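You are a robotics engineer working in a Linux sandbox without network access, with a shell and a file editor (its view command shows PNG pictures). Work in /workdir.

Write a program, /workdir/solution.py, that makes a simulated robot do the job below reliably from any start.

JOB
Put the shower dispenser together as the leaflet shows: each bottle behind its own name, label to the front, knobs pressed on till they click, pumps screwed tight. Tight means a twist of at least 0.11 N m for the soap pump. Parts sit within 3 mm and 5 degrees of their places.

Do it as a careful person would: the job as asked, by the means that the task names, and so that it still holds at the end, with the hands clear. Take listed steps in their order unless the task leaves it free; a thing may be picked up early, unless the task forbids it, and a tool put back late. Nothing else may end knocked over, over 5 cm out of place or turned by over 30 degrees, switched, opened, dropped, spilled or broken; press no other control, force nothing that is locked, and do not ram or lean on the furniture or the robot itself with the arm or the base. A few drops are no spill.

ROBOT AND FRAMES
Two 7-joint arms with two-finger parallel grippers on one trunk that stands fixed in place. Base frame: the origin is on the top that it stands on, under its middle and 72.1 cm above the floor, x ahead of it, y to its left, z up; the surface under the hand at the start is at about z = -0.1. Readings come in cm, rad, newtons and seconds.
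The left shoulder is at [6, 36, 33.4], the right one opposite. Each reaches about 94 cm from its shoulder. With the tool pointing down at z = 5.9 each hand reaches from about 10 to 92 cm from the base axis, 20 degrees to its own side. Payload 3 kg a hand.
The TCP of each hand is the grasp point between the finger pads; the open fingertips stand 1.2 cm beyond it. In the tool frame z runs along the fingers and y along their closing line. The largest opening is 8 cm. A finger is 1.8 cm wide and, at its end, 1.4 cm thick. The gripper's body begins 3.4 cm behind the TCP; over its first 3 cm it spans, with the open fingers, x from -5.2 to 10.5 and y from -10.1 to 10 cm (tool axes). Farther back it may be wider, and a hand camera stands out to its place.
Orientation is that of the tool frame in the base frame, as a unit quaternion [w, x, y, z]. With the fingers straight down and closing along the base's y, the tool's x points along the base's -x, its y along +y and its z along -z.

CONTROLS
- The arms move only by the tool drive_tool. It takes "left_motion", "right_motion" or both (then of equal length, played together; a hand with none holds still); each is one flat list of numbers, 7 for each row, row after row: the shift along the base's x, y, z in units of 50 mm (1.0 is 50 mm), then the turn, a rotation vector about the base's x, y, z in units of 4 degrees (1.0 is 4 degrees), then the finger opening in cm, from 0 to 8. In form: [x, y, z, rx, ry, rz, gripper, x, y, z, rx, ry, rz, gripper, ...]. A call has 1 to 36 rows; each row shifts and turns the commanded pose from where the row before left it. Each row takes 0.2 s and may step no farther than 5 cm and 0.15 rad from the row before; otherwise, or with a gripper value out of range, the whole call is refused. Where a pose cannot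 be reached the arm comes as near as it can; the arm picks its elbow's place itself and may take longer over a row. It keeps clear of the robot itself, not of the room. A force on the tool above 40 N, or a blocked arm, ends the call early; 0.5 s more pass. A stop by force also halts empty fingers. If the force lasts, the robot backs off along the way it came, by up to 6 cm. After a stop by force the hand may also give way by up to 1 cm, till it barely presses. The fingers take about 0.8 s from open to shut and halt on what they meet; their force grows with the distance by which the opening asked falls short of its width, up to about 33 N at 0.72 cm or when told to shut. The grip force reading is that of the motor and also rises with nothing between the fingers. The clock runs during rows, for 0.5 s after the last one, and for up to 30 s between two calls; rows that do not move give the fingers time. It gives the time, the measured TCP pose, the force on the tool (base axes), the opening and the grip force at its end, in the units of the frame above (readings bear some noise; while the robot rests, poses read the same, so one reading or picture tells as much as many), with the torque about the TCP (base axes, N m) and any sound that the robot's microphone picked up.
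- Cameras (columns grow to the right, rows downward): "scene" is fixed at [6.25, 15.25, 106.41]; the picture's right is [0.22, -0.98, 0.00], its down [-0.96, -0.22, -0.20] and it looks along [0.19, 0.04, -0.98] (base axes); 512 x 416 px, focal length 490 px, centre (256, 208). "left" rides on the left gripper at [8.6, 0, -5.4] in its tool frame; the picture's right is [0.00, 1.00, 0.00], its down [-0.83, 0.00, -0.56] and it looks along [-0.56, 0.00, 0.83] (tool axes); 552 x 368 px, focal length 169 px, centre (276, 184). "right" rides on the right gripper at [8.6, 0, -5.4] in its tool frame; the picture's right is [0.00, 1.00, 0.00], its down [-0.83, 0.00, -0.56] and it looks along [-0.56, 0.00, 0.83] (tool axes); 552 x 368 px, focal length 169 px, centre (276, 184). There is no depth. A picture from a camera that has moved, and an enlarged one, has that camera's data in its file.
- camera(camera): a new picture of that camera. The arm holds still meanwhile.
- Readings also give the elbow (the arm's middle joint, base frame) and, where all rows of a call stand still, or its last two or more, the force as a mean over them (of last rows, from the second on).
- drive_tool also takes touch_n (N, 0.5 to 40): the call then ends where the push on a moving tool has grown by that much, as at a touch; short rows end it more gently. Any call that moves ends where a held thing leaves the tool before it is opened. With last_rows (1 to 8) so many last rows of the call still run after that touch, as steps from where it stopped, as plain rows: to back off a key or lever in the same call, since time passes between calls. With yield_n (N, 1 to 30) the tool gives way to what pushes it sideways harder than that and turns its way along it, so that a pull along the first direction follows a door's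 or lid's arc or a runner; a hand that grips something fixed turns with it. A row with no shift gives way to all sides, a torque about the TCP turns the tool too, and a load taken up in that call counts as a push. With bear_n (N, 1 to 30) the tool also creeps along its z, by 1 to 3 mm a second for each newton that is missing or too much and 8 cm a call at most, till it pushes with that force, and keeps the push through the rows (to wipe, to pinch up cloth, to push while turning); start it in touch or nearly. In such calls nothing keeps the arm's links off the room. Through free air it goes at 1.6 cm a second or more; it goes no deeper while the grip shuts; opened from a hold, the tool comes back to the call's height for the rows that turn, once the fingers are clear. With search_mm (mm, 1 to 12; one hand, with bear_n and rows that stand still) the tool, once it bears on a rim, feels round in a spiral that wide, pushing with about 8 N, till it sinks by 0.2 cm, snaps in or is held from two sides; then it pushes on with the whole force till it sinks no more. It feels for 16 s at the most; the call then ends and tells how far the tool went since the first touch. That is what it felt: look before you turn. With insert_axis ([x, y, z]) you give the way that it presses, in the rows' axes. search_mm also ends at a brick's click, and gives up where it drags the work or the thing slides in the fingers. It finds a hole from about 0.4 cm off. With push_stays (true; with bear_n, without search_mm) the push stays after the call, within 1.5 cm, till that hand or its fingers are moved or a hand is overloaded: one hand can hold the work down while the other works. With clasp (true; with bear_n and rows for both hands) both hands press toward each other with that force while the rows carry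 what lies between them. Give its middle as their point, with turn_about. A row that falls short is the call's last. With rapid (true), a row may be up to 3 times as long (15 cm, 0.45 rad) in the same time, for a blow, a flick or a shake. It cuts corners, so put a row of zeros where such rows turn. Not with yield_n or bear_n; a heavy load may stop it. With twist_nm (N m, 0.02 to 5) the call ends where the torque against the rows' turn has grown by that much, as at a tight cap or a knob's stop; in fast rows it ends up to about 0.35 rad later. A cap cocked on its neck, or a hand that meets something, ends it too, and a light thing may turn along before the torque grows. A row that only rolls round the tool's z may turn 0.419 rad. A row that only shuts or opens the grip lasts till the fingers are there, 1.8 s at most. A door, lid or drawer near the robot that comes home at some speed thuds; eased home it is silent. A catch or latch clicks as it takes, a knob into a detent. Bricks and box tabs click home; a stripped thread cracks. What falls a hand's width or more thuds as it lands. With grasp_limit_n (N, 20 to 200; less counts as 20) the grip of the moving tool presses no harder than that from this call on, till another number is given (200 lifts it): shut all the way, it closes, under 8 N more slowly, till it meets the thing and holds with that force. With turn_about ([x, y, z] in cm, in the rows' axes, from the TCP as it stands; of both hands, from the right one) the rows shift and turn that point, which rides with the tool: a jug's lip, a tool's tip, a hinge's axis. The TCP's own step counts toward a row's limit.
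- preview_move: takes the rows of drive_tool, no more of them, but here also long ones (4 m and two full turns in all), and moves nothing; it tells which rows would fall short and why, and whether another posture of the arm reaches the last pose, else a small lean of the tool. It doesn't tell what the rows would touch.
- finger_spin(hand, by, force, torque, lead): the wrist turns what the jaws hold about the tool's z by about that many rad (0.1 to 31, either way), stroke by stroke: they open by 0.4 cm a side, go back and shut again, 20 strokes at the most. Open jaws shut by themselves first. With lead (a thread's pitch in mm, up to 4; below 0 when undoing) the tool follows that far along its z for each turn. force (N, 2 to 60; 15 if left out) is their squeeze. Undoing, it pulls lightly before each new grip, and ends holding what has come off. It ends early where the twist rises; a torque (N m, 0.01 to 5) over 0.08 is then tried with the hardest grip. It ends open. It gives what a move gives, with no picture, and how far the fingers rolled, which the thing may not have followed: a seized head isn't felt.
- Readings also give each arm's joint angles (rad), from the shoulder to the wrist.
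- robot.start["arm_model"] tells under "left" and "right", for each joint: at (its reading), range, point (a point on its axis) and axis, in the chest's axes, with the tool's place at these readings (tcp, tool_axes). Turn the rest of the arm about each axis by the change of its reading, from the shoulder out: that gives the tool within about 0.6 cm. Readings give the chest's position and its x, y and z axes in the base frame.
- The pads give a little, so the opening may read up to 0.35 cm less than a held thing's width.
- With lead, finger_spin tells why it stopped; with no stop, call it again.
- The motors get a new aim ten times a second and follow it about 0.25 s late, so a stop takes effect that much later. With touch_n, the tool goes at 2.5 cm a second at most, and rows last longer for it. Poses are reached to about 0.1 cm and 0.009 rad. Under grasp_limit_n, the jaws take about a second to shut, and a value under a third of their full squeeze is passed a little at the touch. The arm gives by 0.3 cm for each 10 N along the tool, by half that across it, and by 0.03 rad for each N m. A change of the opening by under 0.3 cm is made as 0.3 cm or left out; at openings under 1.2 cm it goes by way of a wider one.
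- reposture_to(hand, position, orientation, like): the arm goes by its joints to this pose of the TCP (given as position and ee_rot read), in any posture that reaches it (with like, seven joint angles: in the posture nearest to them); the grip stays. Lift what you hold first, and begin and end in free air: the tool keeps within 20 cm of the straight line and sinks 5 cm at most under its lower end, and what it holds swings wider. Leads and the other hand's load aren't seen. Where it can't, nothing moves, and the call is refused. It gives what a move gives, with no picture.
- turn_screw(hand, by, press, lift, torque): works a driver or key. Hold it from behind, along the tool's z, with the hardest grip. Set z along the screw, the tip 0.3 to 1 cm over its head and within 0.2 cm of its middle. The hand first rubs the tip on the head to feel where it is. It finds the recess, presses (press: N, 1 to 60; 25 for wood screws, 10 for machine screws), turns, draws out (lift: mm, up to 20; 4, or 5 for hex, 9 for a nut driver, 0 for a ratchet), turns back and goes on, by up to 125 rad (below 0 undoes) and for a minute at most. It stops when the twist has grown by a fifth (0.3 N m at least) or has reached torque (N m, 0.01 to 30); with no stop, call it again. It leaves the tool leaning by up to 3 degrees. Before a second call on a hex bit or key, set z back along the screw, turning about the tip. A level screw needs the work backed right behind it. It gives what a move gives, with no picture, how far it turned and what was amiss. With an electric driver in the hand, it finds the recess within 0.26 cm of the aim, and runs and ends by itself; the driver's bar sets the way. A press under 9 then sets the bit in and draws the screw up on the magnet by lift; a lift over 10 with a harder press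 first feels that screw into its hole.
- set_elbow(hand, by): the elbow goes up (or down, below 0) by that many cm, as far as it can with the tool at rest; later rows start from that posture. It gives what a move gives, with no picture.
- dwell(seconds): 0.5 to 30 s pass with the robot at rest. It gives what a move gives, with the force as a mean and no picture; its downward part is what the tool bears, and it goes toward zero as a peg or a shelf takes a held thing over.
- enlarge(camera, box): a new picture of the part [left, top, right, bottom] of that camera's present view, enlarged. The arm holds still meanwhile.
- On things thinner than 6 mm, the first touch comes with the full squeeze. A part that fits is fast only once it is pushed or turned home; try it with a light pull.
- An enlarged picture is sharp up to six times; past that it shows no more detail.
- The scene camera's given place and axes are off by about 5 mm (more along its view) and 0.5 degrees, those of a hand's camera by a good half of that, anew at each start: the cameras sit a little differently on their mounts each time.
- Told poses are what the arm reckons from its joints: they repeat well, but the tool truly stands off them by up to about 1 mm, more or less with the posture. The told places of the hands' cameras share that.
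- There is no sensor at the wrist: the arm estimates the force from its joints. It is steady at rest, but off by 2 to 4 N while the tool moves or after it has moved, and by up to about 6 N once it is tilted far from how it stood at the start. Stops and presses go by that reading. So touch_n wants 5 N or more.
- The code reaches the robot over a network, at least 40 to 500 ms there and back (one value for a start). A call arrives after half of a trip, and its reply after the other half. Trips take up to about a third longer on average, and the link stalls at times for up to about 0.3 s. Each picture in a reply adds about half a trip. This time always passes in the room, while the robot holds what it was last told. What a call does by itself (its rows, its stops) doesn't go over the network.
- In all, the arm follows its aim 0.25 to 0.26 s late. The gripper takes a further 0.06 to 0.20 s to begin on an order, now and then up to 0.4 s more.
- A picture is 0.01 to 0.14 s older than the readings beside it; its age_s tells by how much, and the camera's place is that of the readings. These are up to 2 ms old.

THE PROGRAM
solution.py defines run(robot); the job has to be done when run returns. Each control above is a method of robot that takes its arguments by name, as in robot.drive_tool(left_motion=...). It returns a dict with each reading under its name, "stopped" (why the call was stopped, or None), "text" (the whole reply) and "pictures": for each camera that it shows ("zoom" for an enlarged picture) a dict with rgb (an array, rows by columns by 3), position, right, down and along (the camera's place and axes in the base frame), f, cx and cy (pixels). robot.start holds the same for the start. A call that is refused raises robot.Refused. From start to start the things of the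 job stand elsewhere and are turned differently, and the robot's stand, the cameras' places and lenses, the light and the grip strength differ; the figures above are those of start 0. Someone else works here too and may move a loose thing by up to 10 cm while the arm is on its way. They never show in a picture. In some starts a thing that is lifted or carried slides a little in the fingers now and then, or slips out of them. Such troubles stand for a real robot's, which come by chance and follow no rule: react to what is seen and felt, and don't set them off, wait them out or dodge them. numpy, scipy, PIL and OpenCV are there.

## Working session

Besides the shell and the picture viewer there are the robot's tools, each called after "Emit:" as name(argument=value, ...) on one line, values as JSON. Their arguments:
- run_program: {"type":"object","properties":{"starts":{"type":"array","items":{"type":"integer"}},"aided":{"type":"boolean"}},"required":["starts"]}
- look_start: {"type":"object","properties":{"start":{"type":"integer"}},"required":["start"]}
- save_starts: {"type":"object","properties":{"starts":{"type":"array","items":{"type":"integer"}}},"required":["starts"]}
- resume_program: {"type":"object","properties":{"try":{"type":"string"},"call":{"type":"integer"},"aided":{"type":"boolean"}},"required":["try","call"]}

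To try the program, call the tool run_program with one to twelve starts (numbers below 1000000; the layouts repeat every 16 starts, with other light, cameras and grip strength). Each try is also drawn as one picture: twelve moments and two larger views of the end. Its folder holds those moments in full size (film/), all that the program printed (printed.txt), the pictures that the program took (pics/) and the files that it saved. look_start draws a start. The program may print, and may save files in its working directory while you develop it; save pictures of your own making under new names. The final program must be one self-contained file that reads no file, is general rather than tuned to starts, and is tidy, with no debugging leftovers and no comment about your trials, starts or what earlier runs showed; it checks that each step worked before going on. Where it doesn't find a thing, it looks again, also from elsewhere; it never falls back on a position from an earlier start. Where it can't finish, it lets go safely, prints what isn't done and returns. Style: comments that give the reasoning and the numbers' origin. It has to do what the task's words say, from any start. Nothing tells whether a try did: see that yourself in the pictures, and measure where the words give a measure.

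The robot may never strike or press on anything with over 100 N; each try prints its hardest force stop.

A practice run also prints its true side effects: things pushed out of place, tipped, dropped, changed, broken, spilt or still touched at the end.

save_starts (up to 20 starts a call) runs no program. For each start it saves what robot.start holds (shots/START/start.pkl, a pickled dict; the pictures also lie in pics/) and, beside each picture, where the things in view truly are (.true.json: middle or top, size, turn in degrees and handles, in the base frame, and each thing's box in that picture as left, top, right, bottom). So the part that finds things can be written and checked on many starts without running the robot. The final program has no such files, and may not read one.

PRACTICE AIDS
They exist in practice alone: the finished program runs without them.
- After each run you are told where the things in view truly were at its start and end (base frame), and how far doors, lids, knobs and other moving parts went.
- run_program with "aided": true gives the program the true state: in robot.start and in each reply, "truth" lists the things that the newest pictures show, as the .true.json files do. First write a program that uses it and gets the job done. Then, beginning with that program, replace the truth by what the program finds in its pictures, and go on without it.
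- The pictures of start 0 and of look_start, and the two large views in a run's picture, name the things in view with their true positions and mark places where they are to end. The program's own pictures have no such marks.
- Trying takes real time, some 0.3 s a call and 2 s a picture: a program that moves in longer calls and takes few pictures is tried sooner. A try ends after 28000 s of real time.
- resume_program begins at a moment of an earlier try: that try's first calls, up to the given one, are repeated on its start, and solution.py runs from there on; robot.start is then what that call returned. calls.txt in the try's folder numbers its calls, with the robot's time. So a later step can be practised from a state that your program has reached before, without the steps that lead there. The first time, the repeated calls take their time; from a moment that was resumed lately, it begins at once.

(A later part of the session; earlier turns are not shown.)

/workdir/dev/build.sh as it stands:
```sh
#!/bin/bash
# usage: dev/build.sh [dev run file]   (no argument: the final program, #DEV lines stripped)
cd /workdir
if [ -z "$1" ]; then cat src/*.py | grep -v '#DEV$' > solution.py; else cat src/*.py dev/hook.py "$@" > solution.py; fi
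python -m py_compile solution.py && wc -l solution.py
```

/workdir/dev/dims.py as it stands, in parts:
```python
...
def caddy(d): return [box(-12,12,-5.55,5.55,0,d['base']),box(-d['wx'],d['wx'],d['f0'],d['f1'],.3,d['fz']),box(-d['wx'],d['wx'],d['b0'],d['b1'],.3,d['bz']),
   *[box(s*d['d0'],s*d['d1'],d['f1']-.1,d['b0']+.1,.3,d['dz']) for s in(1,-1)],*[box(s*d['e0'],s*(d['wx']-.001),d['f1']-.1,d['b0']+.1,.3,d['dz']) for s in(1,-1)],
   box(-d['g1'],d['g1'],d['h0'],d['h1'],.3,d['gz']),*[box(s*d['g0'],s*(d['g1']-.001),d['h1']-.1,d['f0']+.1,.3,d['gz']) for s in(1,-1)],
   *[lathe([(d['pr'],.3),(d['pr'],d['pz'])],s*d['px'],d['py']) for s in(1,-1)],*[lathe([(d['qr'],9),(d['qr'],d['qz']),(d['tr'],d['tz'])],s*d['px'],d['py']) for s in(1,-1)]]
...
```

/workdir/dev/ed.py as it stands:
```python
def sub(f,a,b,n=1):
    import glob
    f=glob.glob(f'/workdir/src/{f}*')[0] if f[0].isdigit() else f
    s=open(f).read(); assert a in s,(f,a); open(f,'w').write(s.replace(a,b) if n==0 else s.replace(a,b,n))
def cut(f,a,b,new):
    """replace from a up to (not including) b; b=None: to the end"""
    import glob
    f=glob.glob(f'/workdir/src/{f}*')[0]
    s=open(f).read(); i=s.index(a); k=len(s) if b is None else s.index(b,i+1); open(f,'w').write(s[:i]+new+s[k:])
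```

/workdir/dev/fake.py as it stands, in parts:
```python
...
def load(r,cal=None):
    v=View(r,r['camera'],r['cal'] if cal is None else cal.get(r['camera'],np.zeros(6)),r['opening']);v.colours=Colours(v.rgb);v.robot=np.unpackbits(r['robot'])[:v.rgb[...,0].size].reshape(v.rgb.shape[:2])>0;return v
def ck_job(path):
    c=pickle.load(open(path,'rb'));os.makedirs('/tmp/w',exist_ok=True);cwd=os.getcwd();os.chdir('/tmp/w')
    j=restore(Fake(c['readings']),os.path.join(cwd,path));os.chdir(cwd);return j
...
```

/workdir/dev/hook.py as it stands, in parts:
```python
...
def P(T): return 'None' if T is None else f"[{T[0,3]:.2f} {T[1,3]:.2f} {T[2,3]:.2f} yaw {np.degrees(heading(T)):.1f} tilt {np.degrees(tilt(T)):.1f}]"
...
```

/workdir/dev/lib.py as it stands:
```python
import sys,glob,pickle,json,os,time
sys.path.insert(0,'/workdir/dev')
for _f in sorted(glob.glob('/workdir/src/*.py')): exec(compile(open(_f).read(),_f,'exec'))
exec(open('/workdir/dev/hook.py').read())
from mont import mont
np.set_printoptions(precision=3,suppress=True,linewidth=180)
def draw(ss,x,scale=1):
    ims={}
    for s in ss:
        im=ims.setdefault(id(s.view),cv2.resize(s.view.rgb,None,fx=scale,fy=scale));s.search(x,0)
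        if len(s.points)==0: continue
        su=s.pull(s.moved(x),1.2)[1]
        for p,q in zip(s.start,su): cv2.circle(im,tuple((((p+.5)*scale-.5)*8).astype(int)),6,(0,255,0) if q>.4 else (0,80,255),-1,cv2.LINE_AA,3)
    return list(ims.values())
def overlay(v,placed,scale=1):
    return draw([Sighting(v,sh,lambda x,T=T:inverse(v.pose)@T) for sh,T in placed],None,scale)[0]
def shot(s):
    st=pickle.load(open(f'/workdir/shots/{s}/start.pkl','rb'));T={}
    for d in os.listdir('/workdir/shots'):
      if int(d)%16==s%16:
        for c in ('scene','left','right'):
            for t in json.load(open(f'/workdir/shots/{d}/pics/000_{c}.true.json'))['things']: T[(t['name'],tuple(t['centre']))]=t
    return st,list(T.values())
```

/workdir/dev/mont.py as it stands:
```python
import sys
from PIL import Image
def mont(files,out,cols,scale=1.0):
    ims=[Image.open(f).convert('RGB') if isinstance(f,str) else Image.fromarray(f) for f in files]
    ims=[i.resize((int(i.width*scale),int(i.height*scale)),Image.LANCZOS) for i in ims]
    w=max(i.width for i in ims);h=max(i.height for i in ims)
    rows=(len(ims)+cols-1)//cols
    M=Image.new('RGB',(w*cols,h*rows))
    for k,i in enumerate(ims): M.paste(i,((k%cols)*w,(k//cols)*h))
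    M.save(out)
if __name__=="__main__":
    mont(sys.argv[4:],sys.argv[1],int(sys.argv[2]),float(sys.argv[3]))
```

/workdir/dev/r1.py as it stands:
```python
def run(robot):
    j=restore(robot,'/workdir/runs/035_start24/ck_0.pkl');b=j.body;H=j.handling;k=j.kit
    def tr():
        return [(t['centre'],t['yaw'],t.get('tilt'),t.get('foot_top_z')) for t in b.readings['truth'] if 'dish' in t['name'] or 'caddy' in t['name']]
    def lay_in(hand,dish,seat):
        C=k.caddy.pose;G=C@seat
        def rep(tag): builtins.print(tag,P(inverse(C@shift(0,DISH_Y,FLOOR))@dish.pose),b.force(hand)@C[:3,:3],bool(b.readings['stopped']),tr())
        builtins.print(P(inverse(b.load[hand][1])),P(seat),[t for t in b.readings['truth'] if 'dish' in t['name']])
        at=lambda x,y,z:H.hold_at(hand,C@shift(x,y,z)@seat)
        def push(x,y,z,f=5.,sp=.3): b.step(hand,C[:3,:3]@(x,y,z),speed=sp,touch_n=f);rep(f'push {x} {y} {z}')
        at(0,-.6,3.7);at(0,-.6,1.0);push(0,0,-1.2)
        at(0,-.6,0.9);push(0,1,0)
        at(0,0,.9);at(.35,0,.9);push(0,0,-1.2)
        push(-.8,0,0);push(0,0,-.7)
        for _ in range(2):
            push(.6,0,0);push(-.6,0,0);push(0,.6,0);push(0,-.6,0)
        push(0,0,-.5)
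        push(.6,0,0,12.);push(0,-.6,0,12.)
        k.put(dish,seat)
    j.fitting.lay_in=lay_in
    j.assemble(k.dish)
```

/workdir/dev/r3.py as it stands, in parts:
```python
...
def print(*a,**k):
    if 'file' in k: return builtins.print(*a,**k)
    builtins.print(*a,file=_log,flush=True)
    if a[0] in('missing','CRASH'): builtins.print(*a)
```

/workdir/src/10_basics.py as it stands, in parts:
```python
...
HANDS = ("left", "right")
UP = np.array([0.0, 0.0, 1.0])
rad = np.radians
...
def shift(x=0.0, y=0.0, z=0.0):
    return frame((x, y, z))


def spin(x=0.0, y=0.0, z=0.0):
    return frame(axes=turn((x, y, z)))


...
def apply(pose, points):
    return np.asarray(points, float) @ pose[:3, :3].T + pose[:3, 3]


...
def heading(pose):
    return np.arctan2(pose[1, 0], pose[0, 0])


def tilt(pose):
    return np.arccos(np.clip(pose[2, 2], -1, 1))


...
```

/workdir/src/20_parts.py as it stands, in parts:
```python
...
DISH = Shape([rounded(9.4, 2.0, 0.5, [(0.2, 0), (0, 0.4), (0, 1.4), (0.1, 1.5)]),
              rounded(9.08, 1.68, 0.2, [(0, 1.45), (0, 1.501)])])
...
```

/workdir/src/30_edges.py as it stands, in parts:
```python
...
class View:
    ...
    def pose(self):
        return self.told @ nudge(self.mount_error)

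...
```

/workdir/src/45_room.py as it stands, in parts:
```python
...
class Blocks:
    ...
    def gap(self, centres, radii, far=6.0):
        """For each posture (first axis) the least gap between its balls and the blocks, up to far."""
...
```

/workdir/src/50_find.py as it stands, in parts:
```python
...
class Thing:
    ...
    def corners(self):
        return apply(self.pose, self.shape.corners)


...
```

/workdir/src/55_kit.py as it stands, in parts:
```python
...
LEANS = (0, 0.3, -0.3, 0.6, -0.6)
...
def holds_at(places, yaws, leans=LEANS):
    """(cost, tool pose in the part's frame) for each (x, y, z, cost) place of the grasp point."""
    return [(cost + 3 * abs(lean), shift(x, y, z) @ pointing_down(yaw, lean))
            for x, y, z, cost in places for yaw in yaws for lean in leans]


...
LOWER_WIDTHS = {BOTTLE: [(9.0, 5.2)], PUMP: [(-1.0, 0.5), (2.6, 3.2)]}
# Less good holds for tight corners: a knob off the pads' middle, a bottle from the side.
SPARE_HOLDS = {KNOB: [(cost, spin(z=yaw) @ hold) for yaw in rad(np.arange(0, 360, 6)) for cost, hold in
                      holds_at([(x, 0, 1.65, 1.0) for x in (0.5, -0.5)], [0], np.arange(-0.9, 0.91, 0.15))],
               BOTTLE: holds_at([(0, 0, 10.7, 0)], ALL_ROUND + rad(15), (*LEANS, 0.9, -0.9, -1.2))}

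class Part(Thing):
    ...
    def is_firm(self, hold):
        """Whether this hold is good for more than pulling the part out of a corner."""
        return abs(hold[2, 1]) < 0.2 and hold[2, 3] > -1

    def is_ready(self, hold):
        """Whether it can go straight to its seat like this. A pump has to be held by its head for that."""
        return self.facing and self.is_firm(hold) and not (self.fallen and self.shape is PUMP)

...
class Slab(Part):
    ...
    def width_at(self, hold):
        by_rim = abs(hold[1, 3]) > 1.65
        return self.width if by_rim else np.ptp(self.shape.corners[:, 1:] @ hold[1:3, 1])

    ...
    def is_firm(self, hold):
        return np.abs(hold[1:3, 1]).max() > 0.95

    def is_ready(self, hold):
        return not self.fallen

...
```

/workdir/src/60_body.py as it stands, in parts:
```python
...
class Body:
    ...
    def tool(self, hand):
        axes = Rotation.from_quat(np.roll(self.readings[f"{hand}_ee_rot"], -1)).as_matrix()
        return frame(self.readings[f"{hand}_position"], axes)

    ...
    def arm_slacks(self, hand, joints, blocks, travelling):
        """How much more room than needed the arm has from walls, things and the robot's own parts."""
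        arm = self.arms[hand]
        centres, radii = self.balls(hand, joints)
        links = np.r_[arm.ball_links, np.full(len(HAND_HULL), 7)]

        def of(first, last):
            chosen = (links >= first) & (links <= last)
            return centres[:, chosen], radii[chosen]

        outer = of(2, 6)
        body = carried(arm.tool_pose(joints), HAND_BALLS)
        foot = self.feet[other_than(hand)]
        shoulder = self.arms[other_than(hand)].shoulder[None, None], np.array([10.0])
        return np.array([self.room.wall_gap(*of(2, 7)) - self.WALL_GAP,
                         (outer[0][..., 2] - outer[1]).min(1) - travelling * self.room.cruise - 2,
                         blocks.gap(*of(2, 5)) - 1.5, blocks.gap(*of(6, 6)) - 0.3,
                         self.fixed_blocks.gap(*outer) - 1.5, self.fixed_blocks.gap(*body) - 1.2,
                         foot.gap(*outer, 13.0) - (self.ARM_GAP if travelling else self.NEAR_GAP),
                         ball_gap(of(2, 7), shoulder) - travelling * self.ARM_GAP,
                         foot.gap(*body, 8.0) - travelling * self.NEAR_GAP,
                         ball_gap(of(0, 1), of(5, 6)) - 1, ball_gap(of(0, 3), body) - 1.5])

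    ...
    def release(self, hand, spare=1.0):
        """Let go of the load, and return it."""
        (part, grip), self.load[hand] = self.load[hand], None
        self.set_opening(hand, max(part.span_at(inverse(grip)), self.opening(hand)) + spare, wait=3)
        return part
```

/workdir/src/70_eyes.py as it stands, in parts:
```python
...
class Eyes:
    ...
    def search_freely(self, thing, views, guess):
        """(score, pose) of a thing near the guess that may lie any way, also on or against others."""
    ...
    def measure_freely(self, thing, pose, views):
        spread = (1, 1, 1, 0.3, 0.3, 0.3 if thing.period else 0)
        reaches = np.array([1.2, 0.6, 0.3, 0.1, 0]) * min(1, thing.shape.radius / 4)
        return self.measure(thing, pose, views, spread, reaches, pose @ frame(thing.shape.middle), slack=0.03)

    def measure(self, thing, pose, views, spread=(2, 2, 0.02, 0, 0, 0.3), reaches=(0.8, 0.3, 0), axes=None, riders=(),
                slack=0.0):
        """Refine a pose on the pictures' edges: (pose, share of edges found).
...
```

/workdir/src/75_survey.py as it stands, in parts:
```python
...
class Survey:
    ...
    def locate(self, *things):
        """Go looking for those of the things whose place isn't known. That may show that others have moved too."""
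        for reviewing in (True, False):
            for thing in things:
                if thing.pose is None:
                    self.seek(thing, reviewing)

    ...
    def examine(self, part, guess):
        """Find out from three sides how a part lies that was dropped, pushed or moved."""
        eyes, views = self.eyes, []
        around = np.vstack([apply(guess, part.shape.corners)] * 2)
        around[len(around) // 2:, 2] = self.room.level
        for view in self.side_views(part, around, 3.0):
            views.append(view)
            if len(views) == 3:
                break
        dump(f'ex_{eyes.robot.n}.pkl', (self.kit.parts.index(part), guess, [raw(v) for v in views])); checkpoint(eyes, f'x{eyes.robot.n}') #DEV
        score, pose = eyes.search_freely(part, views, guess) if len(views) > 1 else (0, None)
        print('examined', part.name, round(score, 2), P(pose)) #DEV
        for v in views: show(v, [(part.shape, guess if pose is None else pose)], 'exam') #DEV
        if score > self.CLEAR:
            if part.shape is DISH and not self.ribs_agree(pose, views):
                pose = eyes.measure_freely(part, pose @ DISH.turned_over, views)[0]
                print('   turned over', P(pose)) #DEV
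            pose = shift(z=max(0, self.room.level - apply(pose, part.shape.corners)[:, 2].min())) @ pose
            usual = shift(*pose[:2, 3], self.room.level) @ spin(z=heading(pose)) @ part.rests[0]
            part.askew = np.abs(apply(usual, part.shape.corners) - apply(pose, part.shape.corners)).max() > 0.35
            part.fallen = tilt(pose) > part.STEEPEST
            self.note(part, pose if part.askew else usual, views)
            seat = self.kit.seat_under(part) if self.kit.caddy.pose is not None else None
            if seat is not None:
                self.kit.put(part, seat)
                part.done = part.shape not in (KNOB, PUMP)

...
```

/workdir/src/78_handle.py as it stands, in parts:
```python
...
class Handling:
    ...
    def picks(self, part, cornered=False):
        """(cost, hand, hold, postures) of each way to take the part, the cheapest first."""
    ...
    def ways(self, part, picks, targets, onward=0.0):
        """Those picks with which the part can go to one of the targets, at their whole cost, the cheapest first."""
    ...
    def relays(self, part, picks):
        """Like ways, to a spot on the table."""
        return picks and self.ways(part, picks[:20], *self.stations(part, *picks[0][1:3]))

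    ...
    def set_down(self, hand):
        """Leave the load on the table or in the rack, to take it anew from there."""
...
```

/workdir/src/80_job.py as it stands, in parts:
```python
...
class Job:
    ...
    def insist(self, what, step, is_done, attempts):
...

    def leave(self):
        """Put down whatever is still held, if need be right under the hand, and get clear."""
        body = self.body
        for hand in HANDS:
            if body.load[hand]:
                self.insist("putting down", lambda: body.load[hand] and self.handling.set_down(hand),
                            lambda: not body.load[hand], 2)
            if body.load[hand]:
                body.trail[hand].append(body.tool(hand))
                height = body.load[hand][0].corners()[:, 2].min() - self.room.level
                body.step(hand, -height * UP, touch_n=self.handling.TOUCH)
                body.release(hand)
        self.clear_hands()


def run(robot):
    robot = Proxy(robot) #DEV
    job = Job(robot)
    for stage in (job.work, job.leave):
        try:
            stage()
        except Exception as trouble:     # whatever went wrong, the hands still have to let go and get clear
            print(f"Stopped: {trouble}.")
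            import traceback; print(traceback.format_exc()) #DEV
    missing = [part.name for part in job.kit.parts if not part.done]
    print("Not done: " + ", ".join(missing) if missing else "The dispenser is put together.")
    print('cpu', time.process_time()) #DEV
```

```bash
cd /workdir/dev && python - <<'EOF'
from ed import *
sub('60','self.fixed_blocks.gap(*body) - 1.2,','self.fixed_blocks.gap(*body) - 2.3,')
sub('60','foot.gap(*body, 8.0) - travelling * self.NEAR_GAP,','foot.gap(*body, 8.0) - (self.NEAR_GAP if travelling else 3.0),')
EOF
cat > t15.py <<'EOF'
from fake import *
j=ck_job('../runs/035_start28/ck_t106.pkl');H=j.handling;k=j.kit;D=k.dish
D.pose=shift(20,-26.75,-.44)@spin(z=rad(122));D.askew=False
ps=H.picks(D)
for p in ps[:25]: builtins.print(round(p[0],2),p[1],P(p[2]),p[3][0])
builtins.print(len(ps))
for p in H.ways(D,ps,[k.caddy.pose@s for s in D.seats])[:10]: builtins.print('W',round(p[0],2),p[1],P(p[2]))
for p in H.relays(D,ps)[:10]: builtins.print('R',round(p[0],2),p[1],P(p[2]))
EOF
python t15.py; grep -v "preview\|^take\|trial" ../runs/035_start28/log.txt | sed -n 60,130p | cut -c1-150
```

```text
3.98 left [-7.00 -1.85 1.80 yaw 180.0 tilt 171.4] [ 1.27   1.003  0.02   1.325  0.028  0.959 -2.889]
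4.07 left [-7.00 -1.85 1.80 yaw 180.0 tilt 162.8] [ 1.253  1.119  0.035  1.086  0.048  1.227 -2.904]
4.21 left [-7.00 -1.85 1.80 yaw -0.0 tilt 171.4] [1.27  1.002 0.02  1.325 0.028 0.959 0.252]
4.27 left [-7.00 -1.85 1.80 yaw -0.0 tilt 162.8] [1.253 1.119 0.035 1.087 0.048 1.227 0.238]
5.43 right [-7.00 -1.85 1.80 yaw -0.0 tilt 145.6] [ 0.116  0.243 -0.071  2.941  1.125  0.596 -0.079]
5.45 right [-7.00 -1.85 1.80 yaw 180.0 tilt 162.8] [-0.228  0.465 -0.143  2.816 -1.981 -0.266 -0.528]
5.87 right [-7.00 -1.85 1.80 yaw 180.0 tilt 171.4] [-0.487  0.391  0.179  2.854 -2.141 -0.033 -0.308]
6.0 right [-7.00 -1.85 1.80 yaw -0.0 tilt 171.4] [-0.021  0.307  0.436  2.895  2.005  0.022 -0.595]
6.05 right [-7.00 -1.85 1.80 yaw -0.0 tilt 134.2] [-0.27   0.321  0.131  2.87   0.878  0.738 -0.013]
6.1 right [-7.00 -1.85 1.80 yaw -0.0 tilt 154.2] [ 0.997  0.303 -0.738  2.964  1.438  0.638 -0.173]
6.34 right [7.00 -1.85 1.80 yaw 180.0 tilt 145.6] [ 0.939  0.249  0.158  2.928 -1.104  0.618  0.083]
6.34 right [-7.00 -1.85 1.80 yaw -0.0 tilt 180.0] [ 0.725  0.325 -0.15   2.863  2.311  0.064 -0.717]
6.35 right [-7.00 -1.85 1.80 yaw 180.0 tilt 180.0] [-0.282  0.325  0.146  2.863 -2.315  0.063  0.043]
6.37 right [-7.00 -1.85 1.80 yaw 180.0 tilt 154.2] [ 0.997  0.303 -0.739  2.964  1.438  0.638 -3.315]
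6.56 right [7.00 -1.85 1.80 yaw 180.0 tilt 134.2] [ 1.085  0.331  0.157  2.843 -0.945  0.824  0.073]
6.94 left [-7.00 -1.85 1.80 yaw 180.0 tilt 154.2] [ 1.21   1.378  0.145  0.607 -0.031  1.596 -2.878]
6.96 right [-7.00 -1.85 1.80 yaw -0.0 tilt 162.8] [-0.28   0.47  -0.085  2.793 -2.072 -0.25  -3.573]
7.01 left [-7.00 -1.85 1.80 yaw -0.0 tilt 154.2] [1.244 1.373 0.049 0.61  0.061 1.596 0.24 ]
7.16 right [7.00 -1.85 1.80 yaw 180.0 tilt 154.2] [ 0.175  0.302  0.723  2.955 -1.4    0.633  0.174]
7.3 right [7.00 -1.85 1.80 yaw -0.0 tilt 154.2] [ 0.535  0.238  0.401  2.963 -1.326  0.526 -3.   ]
7.56 right [-7.00 -1.85 1.80 yaw 180.0 tilt 171.4] [ 0.198  0.275 -0.144  2.887 -2.332  0.128  0.264]
7.67 right [-7.00 -1.85 1.80 yaw -0.0 tilt 171.4] [-0.026  0.263  0.033  2.911 -2.253  0.176 -3.01 ]
7.89 right [-3.50 -1.85 1.80 yaw -0.0 tilt 145.6] [ 1.017  0.335 -0.742  2.961  1.44   0.807 -0.172]
9.36 left [7.00 -1.85 1.80 yaw 180.0 tilt 134.2] [ 1.159  0.639  0.202  2.139 -2.489  0.517 -0.455]
24
W 7.35 right [-7.00 -1.85 1.80 yaw -0.0 tilt 180.0]
W 7.74 right [-7.00 -1.85 1.80 yaw 180.0 tilt 180.0]
W 8.46 right [-7.00 -1.85 1.80 yaw -0.0 tilt 171.4]
W 8.64 right [-7.00 -1.85 1.80 yaw 180.0 tilt 171.4]
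R 4.84 left [-7.00 -1.85 1.80 yaw 180.0 tilt 171.4]
R 4.99 left [-7.00 -1.85 1.80 yaw -0.0 tilt 171.4]
R 5.01 left [-7.00 -1.85 1.80 yaw 180.0 tilt 162.8]
R 5.13 left [-7.00 -1.85 1.80 yaw -0.0 tilt 162.8]
R 6.61 right [-7.00 -1.85 1.80 yaw 180.0 tilt 162.8]
R 6.72 right [-7.00 -1.85 1.80 yaw 180.0 tilt 171.4]
R 6.8 right [-7.00 -1.85 1.80 yaw -0.0 tilt 145.6]
R 6.9 right [-7.00 -1.85 1.80 yaw -0.0 tilt 171.4]
R 7.18 right [-7.00 -1.85 1.80 yaw 180.0 tilt 180.0]
R 7.24 right [-7.00 -1.85 1.80 yaw -0.0 tilt 180.0]
drip dish: the drip dish is not where it was
TROUBLE at call 186
checkpoint t186 call 186
seek drip dish 0.59 [20.00 -26.75 -0.43 yaw 122.0 tilt 0.0]
checkpoint x209 call 209
examined drip dish 0.67 [20.08 -26.66 -0.65 yaw 122.2 tilt 8.9]
   ripple 0.042
   ripple 0.036
   ripple 0.074
drip dish: the drip dish is out of reach
TROUBLE at call 245
checkpoint t245 call 245
drip dish: no hand can get at the drip dish
TROUBLE at call 245
checkpoint t245 call 245
seek drip dish 0.72 [20.06 -26.88 -0.43 yaw 122.0 tilt 0.0]
checkpoint x267 call 267
examined drip dish 0.67 [20.09 -26.66 -0.64 yaw 122.1 tilt 8.9]
   ripple 0.043
   ripple 0.037
   ripple 0.07
drip dish: the drip dish is out of reach
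TROUBLE at call 299
checkpoint t299 call 299
drip dish: the drip dish is out of reach
TROUBLE at call 332
checkpoint t332 call 332
drip dish: the drip dish is out of reach
TROUBLE at call 364
checkpoint t364 call 364
drip dish: no hand can get at the drip dish
TROUBLE at call 364
checkpoint t364 call 364
seek drip dish 0.61 [20.00 -26.81 -0.44 yaw 122.0 tilt 0.0]
checkpoint x386 call 386
examined drip dish 0.67 [20.08 -26.68 -0.67 yaw -57.8 tilt 9.3]
   ripple 0.045
   ripple 0.04
   ripple 0.073
drip dish: the drip dish is out of reach
TROUBLE at call 415
checkpoint t415 call 415
   POSTURE [-0.57  0.03  0.71  1.86  0.88  1.16 -0.38] [-0.26  0.03  0.39  1.85  0.89  1.17 -0.38]
   legs 3 drift [-0.01  0.    0.   -0.   -0.07  0.01  0.05]
   confirm [20.41 -27.17 -0.17 yaw -58.3 tilt 6.5] 0.63
drip dish: the fingers met something on their way round the drip dish
TROUBLE at call 452
checkpoint t452 call 452
Not done: drip dish, shampoo bottle, conditioner bottle, body wash bottle, locking bar, first knob, second knob, first pump, second pump, third pump
cpu 181.495773811
```

```bash
cd /workdir/dev && cat > t16.py <<'EOF'
from fake import *
import lib;lib.show=lambda *a:None;lib.print=lambda *a,**k:None
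for f in sorted(glob.glob('../runs/03[2-5]*/ex_*.pkl')):
    n=f.split('_')[-1][:-4];d=os.path.dirname(f)
    if 'start28' in f and n not in('77','171'): continue
    try: j=ck_job(f'{d}/ck_x{n}.pkl')
    except Exception as e: continue
    i,guess,vs=pickle.load(open(f,'rb'));vs=[load(v) for v in vs];part=j.kit.parts[i]
    L=open(d+'/log.txt').read().split('\n');k=[i for i,l in enumerate(L) if l.startswith(f'checkpoint x{n} ')][0]
    ex=[l for l in L[k:] if l.startswith('examined')][0]
    t=float(ex.split('tilt ')[1][:-1]) if 'tilt' in ex else 99
    if t>25: continue
    s,pose=j.eyes.search_freely(part,vs,guess)
    pose,free=j.eyes.measure_freely(part,pose,vs)
    usual=shift(*pose[:2,3],j.room.level)@spin(z=heading(pose))@part.rests[0]
    u,flat=j.eyes.measure(part,usual,vs,(1,1,0.02,0,0,0.3 if part.period else 0),(0.6,.3,0.1,0),slack=0.03)
    builtins.print(d[8:],n,part.name,P(pose),round(free,2),'|',P(u),round(flat,2),round(np.abs(apply(u,part.shape.corners)-apply(pose,part.shape.corners)).max(),2),flush=True)
EOF
python t16.py
```

```text
032_start0 987 third pump [44.15 -7.35 9.36 yaw 43.8 tilt 0.4] 0.76 | [44.17 -7.35 9.37 yaw 43.7 tilt 0.0] 0.76 0.08
032_start12 332 first knob [29.43 -32.24 -0.84 yaw 0.0 tilt 1.2] 0.83 | [29.46 -32.24 -0.65 yaw 0.0 tilt 0.0] 0.83 0.21
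032_start12 534 second knob [44.67 -3.72 10.17 yaw -67.6 tilt 0.8] 0.82 | [44.35 -3.91 -0.61 yaw -67.6 tilt 0.0] 0.0 10.79
032_start12 658 second pump [43.95 -50.42 8.73 yaw -88.9 tilt 0.2] 0.76 | [43.92 -50.42 8.77 yaw -89.0 tilt 0.0] 0.75 0.05
032_start13 1014 second knob [6.78 -1.86 -1.20 yaw -3.3 tilt 23.8] 0.23 | [6.45 -1.77 -0.63 yaw -3.3 tilt 0.0] 0.19 1.08
032_start13 1078 second knob [66.70 -9.29 -0.94 yaw -16.1 tilt 48.6] 0.34 | [66.84 -8.96 -0.62 yaw -16.1 tilt 0.0] 0.2 1.56
032_start13 1191 second knob [66.51 -9.21 -0.81 yaw -23.7 tilt 54.6] 0.29 | [66.78 -8.95 -0.61 yaw -23.7 tilt 0.0] 0.2 1.62
032_start13 1254 first pump [41.39 -41.48 8.96 yaw -72.9 tilt 8.0] 0.75 | [40.97 -41.33 8.79 yaw -71.5 tilt 0.0] 0.49 1.65
032_start13 416 locking bar [37.54 8.54 0.21 yaw 88.0 tilt 0.8] 0.83 | [37.52 8.54 0.26 yaw 88.0 tilt 0.0] 0.83 0.09
032_start13 447 locking bar [37.88 3.78 0.12 yaw -88.1 tilt 4.0] 0.84 | [37.83 3.77 0.26 yaw -89.4 tilt 0.0] 0.61 1.0
032_start13 827 second knob [66.87 -9.07 -0.65 yaw 1.5 tilt 19.2] 0.24 | [67.22 -8.89 -0.62 yaw 1.5 tilt 0.0] 0.19 0.5
032_start13 889 second knob [6.72 -1.81 -1.31 yaw -1.2 tilt 25.8] 0.22 | [6.45 -1.76 -0.63 yaw -1.2 tilt 0.0] 0.19 1.25
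032_start13 911 second knob [43.57 -41.76 -0.32 yaw 0.7 tilt 24.1] 0.74 | [43.46 -41.32 -0.61 yaw 0.7 tilt 0.0] 0.58 0.69
032_start2 1168 second knob [7.60 -0.66 0.27 yaw -0.3 tilt 8.8] 0.17 | [7.50 -0.76 -0.19 yaw -0.3 tilt 0.0] 0.15 0.6
032_start2 1258 second knob [15.08 -44.09 -0.23 yaw -0.2 tilt 23.3] 0.35 | [14.99 -44.25 -0.20 yaw -0.2 tilt 0.0] 0.32 0.6
032_start2 1286 second knob [7.74 -0.65 0.26 yaw 0.0 tilt 4.6] 0.15 | [7.54 -0.60 -0.19 yaw 0.0 tilt 0.0] 0.13 0.53
032_start2 1362 second knob [7.95 -0.56 0.64 yaw 0.5 tilt 13.0] 0.15 | [7.51 -0.54 -0.20 yaw 0.5 tilt 0.0] 0.13 1.05
032_start2 1630 first pump [45.94 -41.37 9.14 yaw -84.3 tilt 0.1] 0.74 | [45.92 -41.36 9.17 yaw -84.3 tilt 0.0] 0.74 0.04
032_start2 1890 third pump [47.41 -55.31 9.13 yaw -11.3 tilt 0.4] 0.75 | [47.41 -55.34 9.18 yaw -11.3 tilt 0.0] 0.75 0.07
032_start2 854 first knob [64.84 -4.30 -0.21 yaw -8.8 tilt 36.3] 0.26 | [64.53 -4.13 -0.20 yaw -8.8 tilt 0.0] 0.17 1.14
032_start2 901 first knob [7.96 -0.67 0.27 yaw -0.7 tilt 29.9] 0.15 | [7.60 -0.66 -0.19 yaw -0.7 tilt 0.0] 0.14 0.94
032_start3 248 locking bar [41.09 6.51 0.49 yaw -87.6 tilt 1.5] 0.84 | [41.05 6.51 0.61 yaw -87.5 tilt 0.0] 0.83 0.2
032_start3 318 first knob [34.10 -55.93 -0.26 yaw 33.2 tilt 1.0] 0.82 | [34.12 -55.92 -0.25 yaw 33.2 tilt 0.0] 0.82 0.02
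032_start3 423 first pump [43.72 -44.47 9.11 yaw -89.5 tilt 0.2] 0.73 | [43.72 -44.48 9.14 yaw -89.4 tilt 0.0] 0.73 0.03
032_start4 234 locking bar [44.23 9.32 0.86 yaw 81.5 tilt 1.5] 0.84 | [44.18 9.32 0.99 yaw 81.4 tilt 0.0] 0.84 0.2
032_start4 597 third pump [39.13 -54.57 9.44 yaw 30.0 tilt 0.6] 0.74 | [39.14 -54.58 9.50 yaw 29.8 tilt 0.0] 0.72 0.09
032_start8 286 locking bar [37.36 11.82 0.89 yaw 91.3 tilt 1.1] 0.83 | [37.34 11.82 0.96 yaw 91.3 tilt 0.0] 0.82 0.11
032_start8 359 first knob [33.81 -35.13 0.07 yaw 0.0 tilt 0.3] 0.83 | [33.81 -35.13 0.09 yaw 0.0 tilt 0.0] 0.83 0.03
032_start8 79 drip dish [26.88 -31.81 -0.00 yaw 81.0 tilt 2.3] 0.8 | [26.95 -31.84 0.08 yaw 81.0 tilt 0.0] 0.78 0.17
032_start9 78 drip dish [34.94 -41.25 -0.30 yaw 106.0 tilt 1.5] 0.8 | [34.91 -41.27 -0.30 yaw 105.9 tilt 0.0] 0.79 0.1
033_start20 119 shampoo bottle [31.50 10.26 0.01 yaw 102.4 tilt 0.1] 0.83 | [31.48 10.26 0.05 yaw 102.4 tilt 0.0] 0.82 0.05
033_start22 68 drip dish [24.07 -33.67 -0.58 yaw -68.1 tilt 2.2] 0.79 | [24.17 -33.63 -0.40 yaw -68.2 tilt 0.0] 0.79 0.26
033_start25 140 shampoo bottle [46.30 -53.33 -0.41 yaw -75.1 tilt 0.2] 0.82 | [46.32 -53.34 -0.41 yaw -75.3 tilt 0.0] 0.81 0.04
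035_start24 347 second knob [32.33 -46.81 -0.11 yaw 46.9 tilt 0.6] 0.83 | [32.32 -46.81 0.04 yaw 46.9 tilt 0.0] 0.83 0.16
035_start28 171 drip dish [20.08 -26.67 -0.67 yaw 122.2 tilt 9.7] 0.76 | [20.25 -26.51 -0.46 yaw 122.1 tilt 0.0] 0.78 0.58
035_start28 77 drip dish [20.09 -26.65 -0.65 yaw 122.1 tilt 9.3] 0.76 | [20.26 -26.51 -0.46 yaw 122.1 tilt 0.0] 0.78 0.55
035_start39 157 drip dish [30.44 -24.41 0.94 yaw 81.7 tilt 1.5] 0.76 | [30.56 -24.06 -0.37 yaw 81.6 tilt 0.0] 0.58 1.45
035_start39 645 third pump [35.13 -57.72 8.90 yaw -91.3 tilt 0.1] 0.8 | [35.12 -57.73 8.97 yaw -91.3 tilt 0.0] 0.79 0.07
035_start42 146 shampoo bottle [19.14 9.80 -0.34 yaw 129.1 tilt 0.0] 0.79 | [19.14 9.80 -0.28 yaw 129.2 tilt 0.0] 0.79 0.06
035_start42 63 drip dish [17.72 -44.06 -0.35 yaw -100.5 tilt 1.8] 0.79 | [17.77 -44.10 -0.26 yaw -100.5 tilt 0.0] 0.79 0.18
```

```bash
cd /workdir/dev && python - <<'EOF'
from ed import *
sub('75','''            usual = shift(*pose[:2, 3], self.room.level) @ spin(z=heading(pose)) @ part.rests[0]
            part.askew = np.abs(apply(usual, part.shape.corners) - apply(pose, part.shape.corners)).max() > 0.35
            part.fallen = tilt(pose) > part.STEEPEST
''','''            usual = shift(*pose[:2, 3], self.room.level) @ spin(z=heading(pose)) @ part.rests[0]
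            usual, support = eyes.measure(part, usual, views, reaches=(0.6, 0.3, 0.1, 0), slack=0.03)
            part.fallen = tilt(pose) > part.STEEPEST
            # It most likely stands as usual, so any other pose has to fit better than that.
            part.askew = part.fallen or eyes.measure_freely(part, pose, views)[1] > support + 0.04
''')
cut('80','    def leave(self):','def run(robot)','''    def put_down(self):
        def step():
            self.survey.locate(self.kit.caddy)
            self.handling.set_down(hand)

        for hand in HANDS:
            if self.body.load[hand]:
                self.insist("putting down", step, lambda: not self.body.load[hand], 2)

    def let_go(self):
        """Whatever is still held is left right under the hand."""
        body = self.body
        for hand in HANDS:
            if body.load[hand]:
                body.trail[hand].append(body.tool(hand))
                height = body.load[hand][0].corners()[:, 2].min() - self.room.level
                body.step(hand, -height * UP, touch_n=self.handling.TOUCH)
                body.release(hand)


''')
sub('80','for stage in (job.work, job.leave):','for stage in (job.work, job.put_down, job.let_go, job.clear_hands):')
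sub('55','''# Less good holds for tight corners: a knob off the pads' middle, a bottle from the side.''','''# Less good holds for tight corners: a knob off the pads' middle, a bottle from the side, the dish by an end.''')
sub('55','''(*LEANS, 0.9, -0.9, -1.2))}''','''(*LEANS, 0.9, -0.9, -1.2)),
               DISH: holds_at([(x, 0, 1.8, 2.0) for x in (9.25, -9.25)], rad([90, -90]), LEANS[:3])}''')
sub('55','''        by_rim = abs(hold[1, 3]) > 1.65
''','''        by_rim = abs(hold[1, 3]) > 1.65 or abs(hold[0, 3]) > 9
''')
sub('55','''    def is_ready(self, hold):
        return not self.fallen
''','''    def is_ready(self, hold):
        return self.is_firm(hold) and not self.fallen
''')
EOF
cat > r4.py <<'EOF'
_work=Job.work
def work(self):
    self.kit.parts_all=self.kit.parts
    A=self.assemble
    self.assemble=lambda p: A(p) if p is self.kit.dish else False
    _work(self)
Job.work=work
EOF
python t15.py | head -50; cat par.sh; ./par.sh kin.py -- 0 1 2 3 4 5 6 7 8 9 10 11 12 13 14 15 2>&1 | cut -c1-200
```

```text
2.23 left [-9.25 0.00 1.80 yaw -90.0 tilt 180.0] [ 1.292  1.012  0.023  1.338 -0.027  0.792 -1.26 ]
2.28 left [9.25 0.00 1.80 yaw -90.0 tilt 180.0] [ 1.483  0.611 -0.066  2.148  0.101  0.385 -1.247]
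3.09 left [-9.25 0.00 1.80 yaw -90.0 tilt 162.8] [ 1.234  0.99   0.043  1.405  0.396  0.712 -1.624]
3.12 left [9.25 0.00 1.80 yaw -90.0 tilt 162.8] [ 0.808  0.7    0.506  2.206 -0.097  0.244 -1.289]
3.87 left [9.25 0.00 1.80 yaw 90.0 tilt 162.8] [0.906 0.668 0.436 2.206 0.11  0.244 1.701]
3.98 left [-7.00 -1.85 1.80 yaw 180.0 tilt 171.4] [ 1.27   1.003  0.02   1.325  0.028  0.959 -2.889]
4.0 left [-9.25 0.00 1.80 yaw 90.0 tilt 162.8] [1.125 0.998 0.18  1.415 0.226 0.686 1.605]
4.07 left [-7.00 -1.85 1.80 yaw 180.0 tilt 162.8] [ 1.253  1.119  0.035  1.086  0.048  1.227 -2.904]
4.21 left [-7.00 -1.85 1.80 yaw -0.0 tilt 171.4] [ 1.307  1.003 -0.03   1.324  0.08   0.96   0.226]
4.27 left [-7.00 -1.85 1.80 yaw -0.0 tilt 162.8] [1.253 1.119 0.035 1.087 0.048 1.227 0.238]
5.37 right [-7.00 -1.85 1.80 yaw 180.0 tilt 162.8] [-0.157  0.464 -0.213  2.836 -1.896 -0.291 -0.614]
5.43 right [-7.00 -1.85 1.80 yaw -0.0 tilt 145.6] [ 0.116  0.243 -0.071  2.941  1.125  0.596 -0.079]
5.47 right [9.25 0.00 1.80 yaw -90.0 tilt 180.0] [ 0.567  0.324  0.158  2.869 -2.335  0.069 -0.647]
5.59 right [-9.25 0.00 1.80 yaw -90.0 tilt 180.0] [-0.453  0.323  0.168  2.877 -2.358  0.075 -1.634]
5.85 right [-7.00 -1.85 1.80 yaw 180.0 tilt 171.4] [-0.564  0.39   0.229  2.876 -2.065 -0.007 -0.411]
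5.89 right [-7.00 -1.85 1.80 yaw -0.0 tilt 171.4] [-0.091  0.324  0.488  2.879  2.056 -0.003 -0.666]
6.05 right [-7.00 -1.85 1.80 yaw -0.0 tilt 134.2] [-0.243  0.321  0.108  2.869  0.886  0.744 -0.02 ]
6.1 right [-7.00 -1.85 1.80 yaw -0.0 tilt 154.2] [ 0.997  0.303 -0.738  2.964  1.438  0.638 -0.173]
6.32 right [-7.00 -1.85 1.80 yaw -0.0 tilt 180.0] [ 0.75   0.325 -0.167  2.868  2.295  0.071 -0.692]
6.34 right [7.00 -1.85 1.80 yaw 180.0 tilt 145.6] [ 1.03   0.246  0.076  2.931 -1.082  0.599  0.069]
6.35 right [-7.00 -1.85 1.80 yaw 180.0 tilt 180.0] [-0.282  0.325  0.146  2.863 -2.315  0.063  0.043]
6.37 right [-7.00 -1.85 1.80 yaw 180.0 tilt 154.2] [ 0.997  0.303 -0.739  2.964  1.438  0.638 -3.315]
6.56 right [7.00 -1.85 1.80 yaw 180.0 tilt 134.2] [ 1.085  0.331  0.157  2.843 -0.945  0.824  0.073]
6.73 right [9.25 0.00 1.80 yaw -90.0 tilt 162.8] [ 1.21   0.546 -0.44   2.654 -2.327 -0.406 -0.581]
6.82 right [9.25 0.00 1.80 yaw 90.0 tilt 162.8] [-0.449 -0.76   2.001  2.961  1.557  0.938 -0.578]
36
W 4.29 left [9.25 0.00 1.80 yaw -90.0 tilt 162.8]
W 4.48 left [-9.25 0.00 1.80 yaw -90.0 tilt 162.8]
W 7.34 right [-7.00 -1.85 1.80 yaw -0.0 tilt 180.0]
W 7.68 right [-7.00 -1.85 1.80 yaw 180.0 tilt 180.0]
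W 8.46 right [-7.00 -1.85 1.80 yaw -0.0 tilt 171.4]
W 8.63 right [-7.00 -1.85 1.80 yaw 180.0 tilt 171.4]
W 10.05 right [9.25 0.00 1.80 yaw -90.0 tilt 162.8]
R 3.02 left [-9.25 0.00 1.80 yaw -90.0 tilt 180.0]
R 3.09 left [9.25 0.00 1.80 yaw -90.0 tilt 180.0]
R 3.89 left [-9.25 0.00 1.80 yaw -90.0 tilt 162.8]
R 3.97 left [9.25 0.00 1.80 yaw -90.0 tilt 162.8]
R 4.69 left [9.25 0.00 1.80 yaw 90.0 tilt 162.8]
R 4.84 left [-7.00 -1.85 1.80 yaw 180.0 tilt 171.4]
R 4.87 left [-9.25 0.00 1.80 yaw 90.0 tilt 162.8]
R 4.99 left [-7.00 -1.85 1.80 yaw -0.0 tilt 171.4]
R 5.01 left [-7.00 -1.85 1.80 yaw 180.0 tilt 162.8]
R 5.13 left [-7.00 -1.85 1.80 yaw -0.0 tilt 162.8]
#!/bin/bash
# par.sh script opts -- items : splits the items over two processes
export OMP_NUM_THREADS=1 OPENBLAS_NUM_THREADS=1
cmd=(); while [ "$1" != "--" ]; do cmd+=("$1"); shift; done; shift
a=();b=();i=0; for x in "$@"; do if (( i++ % 2 )); then b+=($x); else a+=($x); fi; done
timeout 570 python "${cmd[@]}" "${a[@]}" > /tmp/a.txt 2>&1 & timeout 570 python "${cmd[@]}" "${b[@]}" > /tmp/b.txt 2>&1; wait; cat /tmp/a.txt /tmp/b.txt
0 FAIL di !FAILED r1.7 !d not go down into its place !d not go down into its place !d not go down into its place !d not go down into its place !d not go down into its place !d not go down into its pla
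2 FAIL di !FAILED l1.7 !d not go down into its place !d not go down into its place !d not go down into its place !d not go down into its place !d not go down into its place !d not go down into its pla
4 FAIL di !FAILED r5.2 r5.3 n !d not go down into its place !d not go down into its place !d not go down into its place !d not go down into its place !d not go down into its place !d not go down into 
6 FAIL di !FAILED l3.4 !d not go down into its place !d not go down into its place !d not go down into its place !d not go down into its place !d not go down into its place !d not go down into its pla
8 FAIL di !FAILED l3.4 !d not go down into its place !d not go down into its place !d not go down into its place !d not go down into its place !d not go down into its place !d not go down into its pla
10 FAIL di !FAILED r6.4 n s0 r2.1 !d not go down into its place !d not go down into its place !d not go down into its place !d not go down into its place !d not go down into its place !d not go down i
12 FAIL di !FAILED l4.6 !d not go down into its place !d not go down into its place !d not go down into its place !d not go down into its place !d not go down into its place !d not go down into its pl
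14 FAIL di !FAILED l4.2 !d not go down into its place !d not go down into its place !d not go down into its place !d not go down into its place !d not go down into its place !d not go down into its pl
1 FAIL di !FAILED r0.7 !d not go down into its place !d not go down into its place !d not go down into its place !d not go down into its place !d not go down into its place !d not go down into its pla
3 FAIL di !FAILED r3.9 !d not go down into its place !d not go down into its place !d not go down into its place !d not go down into its place !d not go down into its place !d not go down into its pla
5 FAIL di !FAILED r3.6 s0 l1.0 !d not go down into its place !d not go down into its place !d not go down into its place !d not go down into its place !d not go down into its place !d not go down into
7 FAIL di !FAILED r6.7 !d not go down into its place !d not go down into its place !d not go down into its place !d not go down into its place !d not go down into its place !d not go down into its pla
9 FAIL di !FAILED l2.0 !d not go down into its place !d not go down into its place !d not go down into its place !d not go down into its place !d not go down into its place !d not go down into its pla
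11 FAIL di !FAILED l3.4 !d not go down into its place !d not go down into its place !d not go down into its place !d not go down into its place !d not go down into its place !d not go down into its pl
13 FAIL di !FAILED r5.3 !d not go down into its place !d not go down into its place !d not go down into its place !d not go down into its place !d not go down into its place !d not go down into its pl
15 FAIL di !FAILED r5.4 !d not go down into its place !d not go down into its place !d not go down into its place !d not go down into its place !d not go down into its place !d not go down into its pl
```

```bash
cd /workdir/dev && cat kin.py
```

```text
# offline kinematic run of the whole job (no vision): python kin.py [-v] [-m seed] layouts...
from fake import *
import traceback
class Kin:
    class Refused(Exception): pass
    def __init__(s,j): s.j=j;s.start=j.robot.start;s.n=0;s.q={h:j.body.joints(h) for h in HANDS};s.w={h:8. for h in HANDS};s.swings=0
    def reply(s,stopped=None):
        s.n+=1;r=dict(text='heard: snap',stopped=stopped)
        for h in HANDS:
            T=s.j.body.arms[h].tool_pose(s.q[h])[0]
            r.update({h+'_joint angles':s.q[h],h+'_position':T[:3,3],h+'_ee_rot':np.roll(Rotation.from_matrix(T[:3,:3]).as_quat(),1),h+'_gripper_width':s.w[h],h+'_ft_torque':0})
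        return r
    def dwell(s,**k): return s.reply()
    def reposture_to(s,hand,like,**k): s.q[hand]=np.array(like);s.swings+=1;return s.reply()
    def track(s,k):
        h='left' if 'left_motion' in k else 'right';a=s.j.body.arms[h];q=s.q[h];T=a.tool_pose(q)[0];bad=False
        about=apply(inverse(T),T[:3,3]+k.get('turn_about',np.zeros(3)))
        for r in np.reshape(k[h+'_motion'],(-1,7)):
            if np.any(r[:6]):
                p=apply(T,about)+5*r[:3];R=turn(rad(4*r[3:6]))@T[:3,:3];T=frame(p-R@about,R)
                qq,ok=a.solve(T,[q],spare=.005);q=qq[0];bad|=not ok[0]
        return h,q,T,r[6],bad
    def preview_move(s,**k): return dict(text='fall short' if s.track(k)[4] else 'ok')
    def drive_tool(s,**k):
        h,s.q[h],T,w,bad=s.track(k)
        if w>0: s.w[h]=w
        elif not s.j.body.load[h]: s.w[h]-=s.j.handling.GAPE if s.w[h]>s.j.handling.GAPE else 0
        return s.reply()
def over(j,p,i):
    x,y,_=apply(inverse(j.room.table),p);return i<-x<TABLE_DEEP-i and abs(y)<j.room.width/2-i
def kin_job(s,move=0):
    j=fake_job(s);k=j.kit;rng=np.random.default_rng([s,move]);j.room.cruise=BOTTLE_HIGH;j.room.bar_rest=k.bar.pose
    if s==5: k.knobs[1].pose=shift(14.82,-46.65,j.room.level)
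    for t in k.parts:
        if t.pose is None: t.pose=shift(*apply(k.rack.pose,(rng.uniform(-6,6),-8,0))[:2],j.room.level)
    for i,t in zip(rng.permutation(3),k.bottles): t.seats=[shift((i-1)*PITCH,ROW_Y,FLOOR)];t.clues[0]=1
    for p in k.pumps: p.bearers=[k.rack]
    if move:
        for t in [k.caddy,k.dish,*k.bottles,*k.knobs]:
            for _ in range(20):
                T=shift(*(rng.uniform(3,10)*unit(rng.normal(size=2))))@t.pose@spin(z=rng.normal(0,.2) if t in(k.caddy,k.dish) else rng.uniform(0,7))
                pts=apply(T,t.shape.points)
                if Blocks(j.room.placed([t])+j.body.fixed).gap(pts[None],np.zeros(len(pts)))[0]>2.5 and over(j,T[:3,3],6): t.pose=T;break
    j.robot=j.body.robot=Kin(j);j.body.readings.update(j.robot.reply())
    S=j.survey;none=lambda *a,**k:None
    j.eyes.wide=j.eyes.close=S.find=S.confirm=S.measure_caddy=j.handling.measure_grip=none
    j.eyes.measure=lambda t,p,*a,**k:(p,.8);S.review=lambda *a:[];S.nozzle_lag=lambda *a:.5;S.is_in_seat=lambda *a:True
    return j
import lib
def quiet(verbose):
    out=[]
    def pr(*a,**k):
        out.append(' '.join(map(str,a)))
        if verbose: builtins.print(*a)
    lib.print=pr;lib.show=lib.checkpoint=lib.dump=lambda *a,**k:None
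    return out
def brief(out):
    r=[]
    for l in out:
        w=l.split()
        if l.startswith('take'): i=[k for k,x in enumerate(w) if x in HANDS][0];r.append(w[i][0]+w[i+1][:3])
        elif l.startswith('   station'): r.append('s'+w[-1][:-3])
        elif l.startswith('   no way'): r.append('n')
        elif l.startswith('   preview'): r.append('p')
        elif ': ' in l and not l.startswith(' '): r.append('!'+l.split(': ',1)[1][-28:])
    return ' '.join(r)[:230]
if __name__=='__main__':
    args=sys.argv[1:];out=quiet('-v' in args);move=0
    if '-v' in args: args.remove('-v')
    if args[0]=='-m': move=int(args[1]);args=args[2:]
    for s in map(int,args):
        j=kin_job(s,move);t0=time.time();res=[];ok='OK'
        for t in j.kit.parts:
            out.clear()
            if not j.assemble(t):
                ok='FAIL';j.body.load={h:None for h in HANDS};j.kit.put(t,j.kit.free_seats(t)[0]);out.insert(0,'x: FAILED')
            res.append(t.name.split()[-1][:2]+' '+brief(out))
        builtins.print(s,ok,' | '.join(res),f'[{j.robot.n} calls {j.robot.swings} swings {time.time()-t0:.0f}s]',flush=True)
```

```bash
cd /workdir/dev && sed -i 's/S.is_in_seat=lambda \*a:True/S.is_in_seat=lambda *a:True;j.fitting.feel=lambda *a:True/' kin.py && ./par.sh kin.py -- 0 1 2 3 4 5 6 7 8 9 10 11 12 13 14 15 2>&1 | cut -c1-260; cd ..; dev/build.sh dev/r4.py
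```

```text
0 OK di r1.7 | bo l1.4 | bo l3.1 | bo l2.0 | ba l0.5 | kn r0.2 | kn r2.0 | pu r0.1 | pu r0.1 | pu l0.3 [293 calls 46 swings 20s]
2 OK di l1.7 | bo r0.2 | bo r0.1 | bo l0.3 | ba l0.2 | kn l2.5 | kn r1.7 | pu r0.1 | pu r0.2 | pu r0.2 [282 calls 39 swings 16s]
4 OK di r5.2 r5.3 n | bo r0.1 | bo r0.1 | bo l0.1 | ba l0.2 | kn l0.4 | kn r2.5 | pu r0.6 | pu r0.6 | pu r0.2 [294 calls 45 swings 31s]
6 OK di l3.4 | bo r0.2 | bo r0.1 | bo l0.4 | ba l0.2 | kn l2.2 | kn l2.2 | pu r0.7 | pu r0.7 | pu r1.0 [288 calls 39 swings 34s]
8 OK di l3.4 | bo r0.3 | bo r0.1 | bo l0.1 | ba l0.2 | kn l0.9 | kn r1.7 | pu r0.4 | pu r0.3 | pu r0.3 [284 calls 37 swings 18s]
10 OK di r6.4 n s0 r2.1 | bo r0.1 | bo r0.1 | bo l0.1 | ba l0.2 | kn l1.7 | kn r3.6 | pu r1.3 | pu r1.1 | pu r0.6 [306 calls 46 swings 35s]
12 OK di l4.6 | bo r0.5 | bo r0.4 | bo r0.1 | ba l0.2 | kn l0.1 | kn r2.7 | pu r0.2 | pu r0.2 | pu r0.5 [285 calls 40 swings 19s]
14 OK di l4.2 | bo r1.4 | bo r0.4 | bo l0.6 | ba l0.2 | kn l1.1 | kn r2.0 | pu r0.6 | pu r1.3 | pu r1.6 [295 calls 41 swings 19s]
1 OK di r0.7 | bo l2.7 | bo l1.1 | bo l2.4 | ba l0.6 | kn r4.0 | kn r0.4 | pu r0.0 | pu r0.1 | pu r0.3 [292 calls 43 swings 25s]
3 OK di r3.9 | bo l0.2 | bo r0.4 | bo r0.1 | ba l1.3 | kn r1.4 | kn r1.1 | pu r0.1 | pu r0.5 | pu r0.8 [284 calls 41 swings 16s]
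5 OK di r3.6 s0 l1.0 | bo l0.4 | bo l1.3 | bo l0.1 | ba l5.5 | kn l4.5 | kn r5.4 | pu r1.7 | pu r1.8 | pu r1.9 [330 calls 60 swings 87s]
7 OK di r6.7 | bo r0.6 | bo r2.0 | bo l0.3 | ba l0.2 | kn r6.0 | kn r4.6 | pu r1.7 | pu r1.8 | pu r1.9 [303 calls 46 swings 34s]
9 OK di l2.0 | bo r2.3 n | bo r3.4 n r3.6 n l3.8 n l4.6 n l4.1 | bo l1.3 | ba r2.3 n r2.9 | kn r4.2 | kn r0.5 | pu l0.2 | pu l0.4 | pu r1.1 [319 calls 70 swings 61s]
11 OK di l3.4 | bo l0.0 | bo l0.0 | bo l0.1 | ba l0.2 | kn l0.7 | kn r2.5 | pu r0.4 | pu r0.6 | pu r1.2 [291 calls 42 swings 18s]
13 OK di r5.3 | bo l0.6 | bo r1.3 | bo l0.1 | ba l0.2 | kn l1.2 | kn l1.2 | pu r0.8 | pu r1.3 | pu r1.6 [293 calls 41 swings 22s]
15 OK di r5.4 | bo l1.0 | bo r0.5 | bo l0.1 | ba l0.2 | kn r1.3 | kn r2.0 | pu r0.1 | pu r0.2 | pu r0.2 [289 calls 44 swings 19s]
2853 solution.py
```

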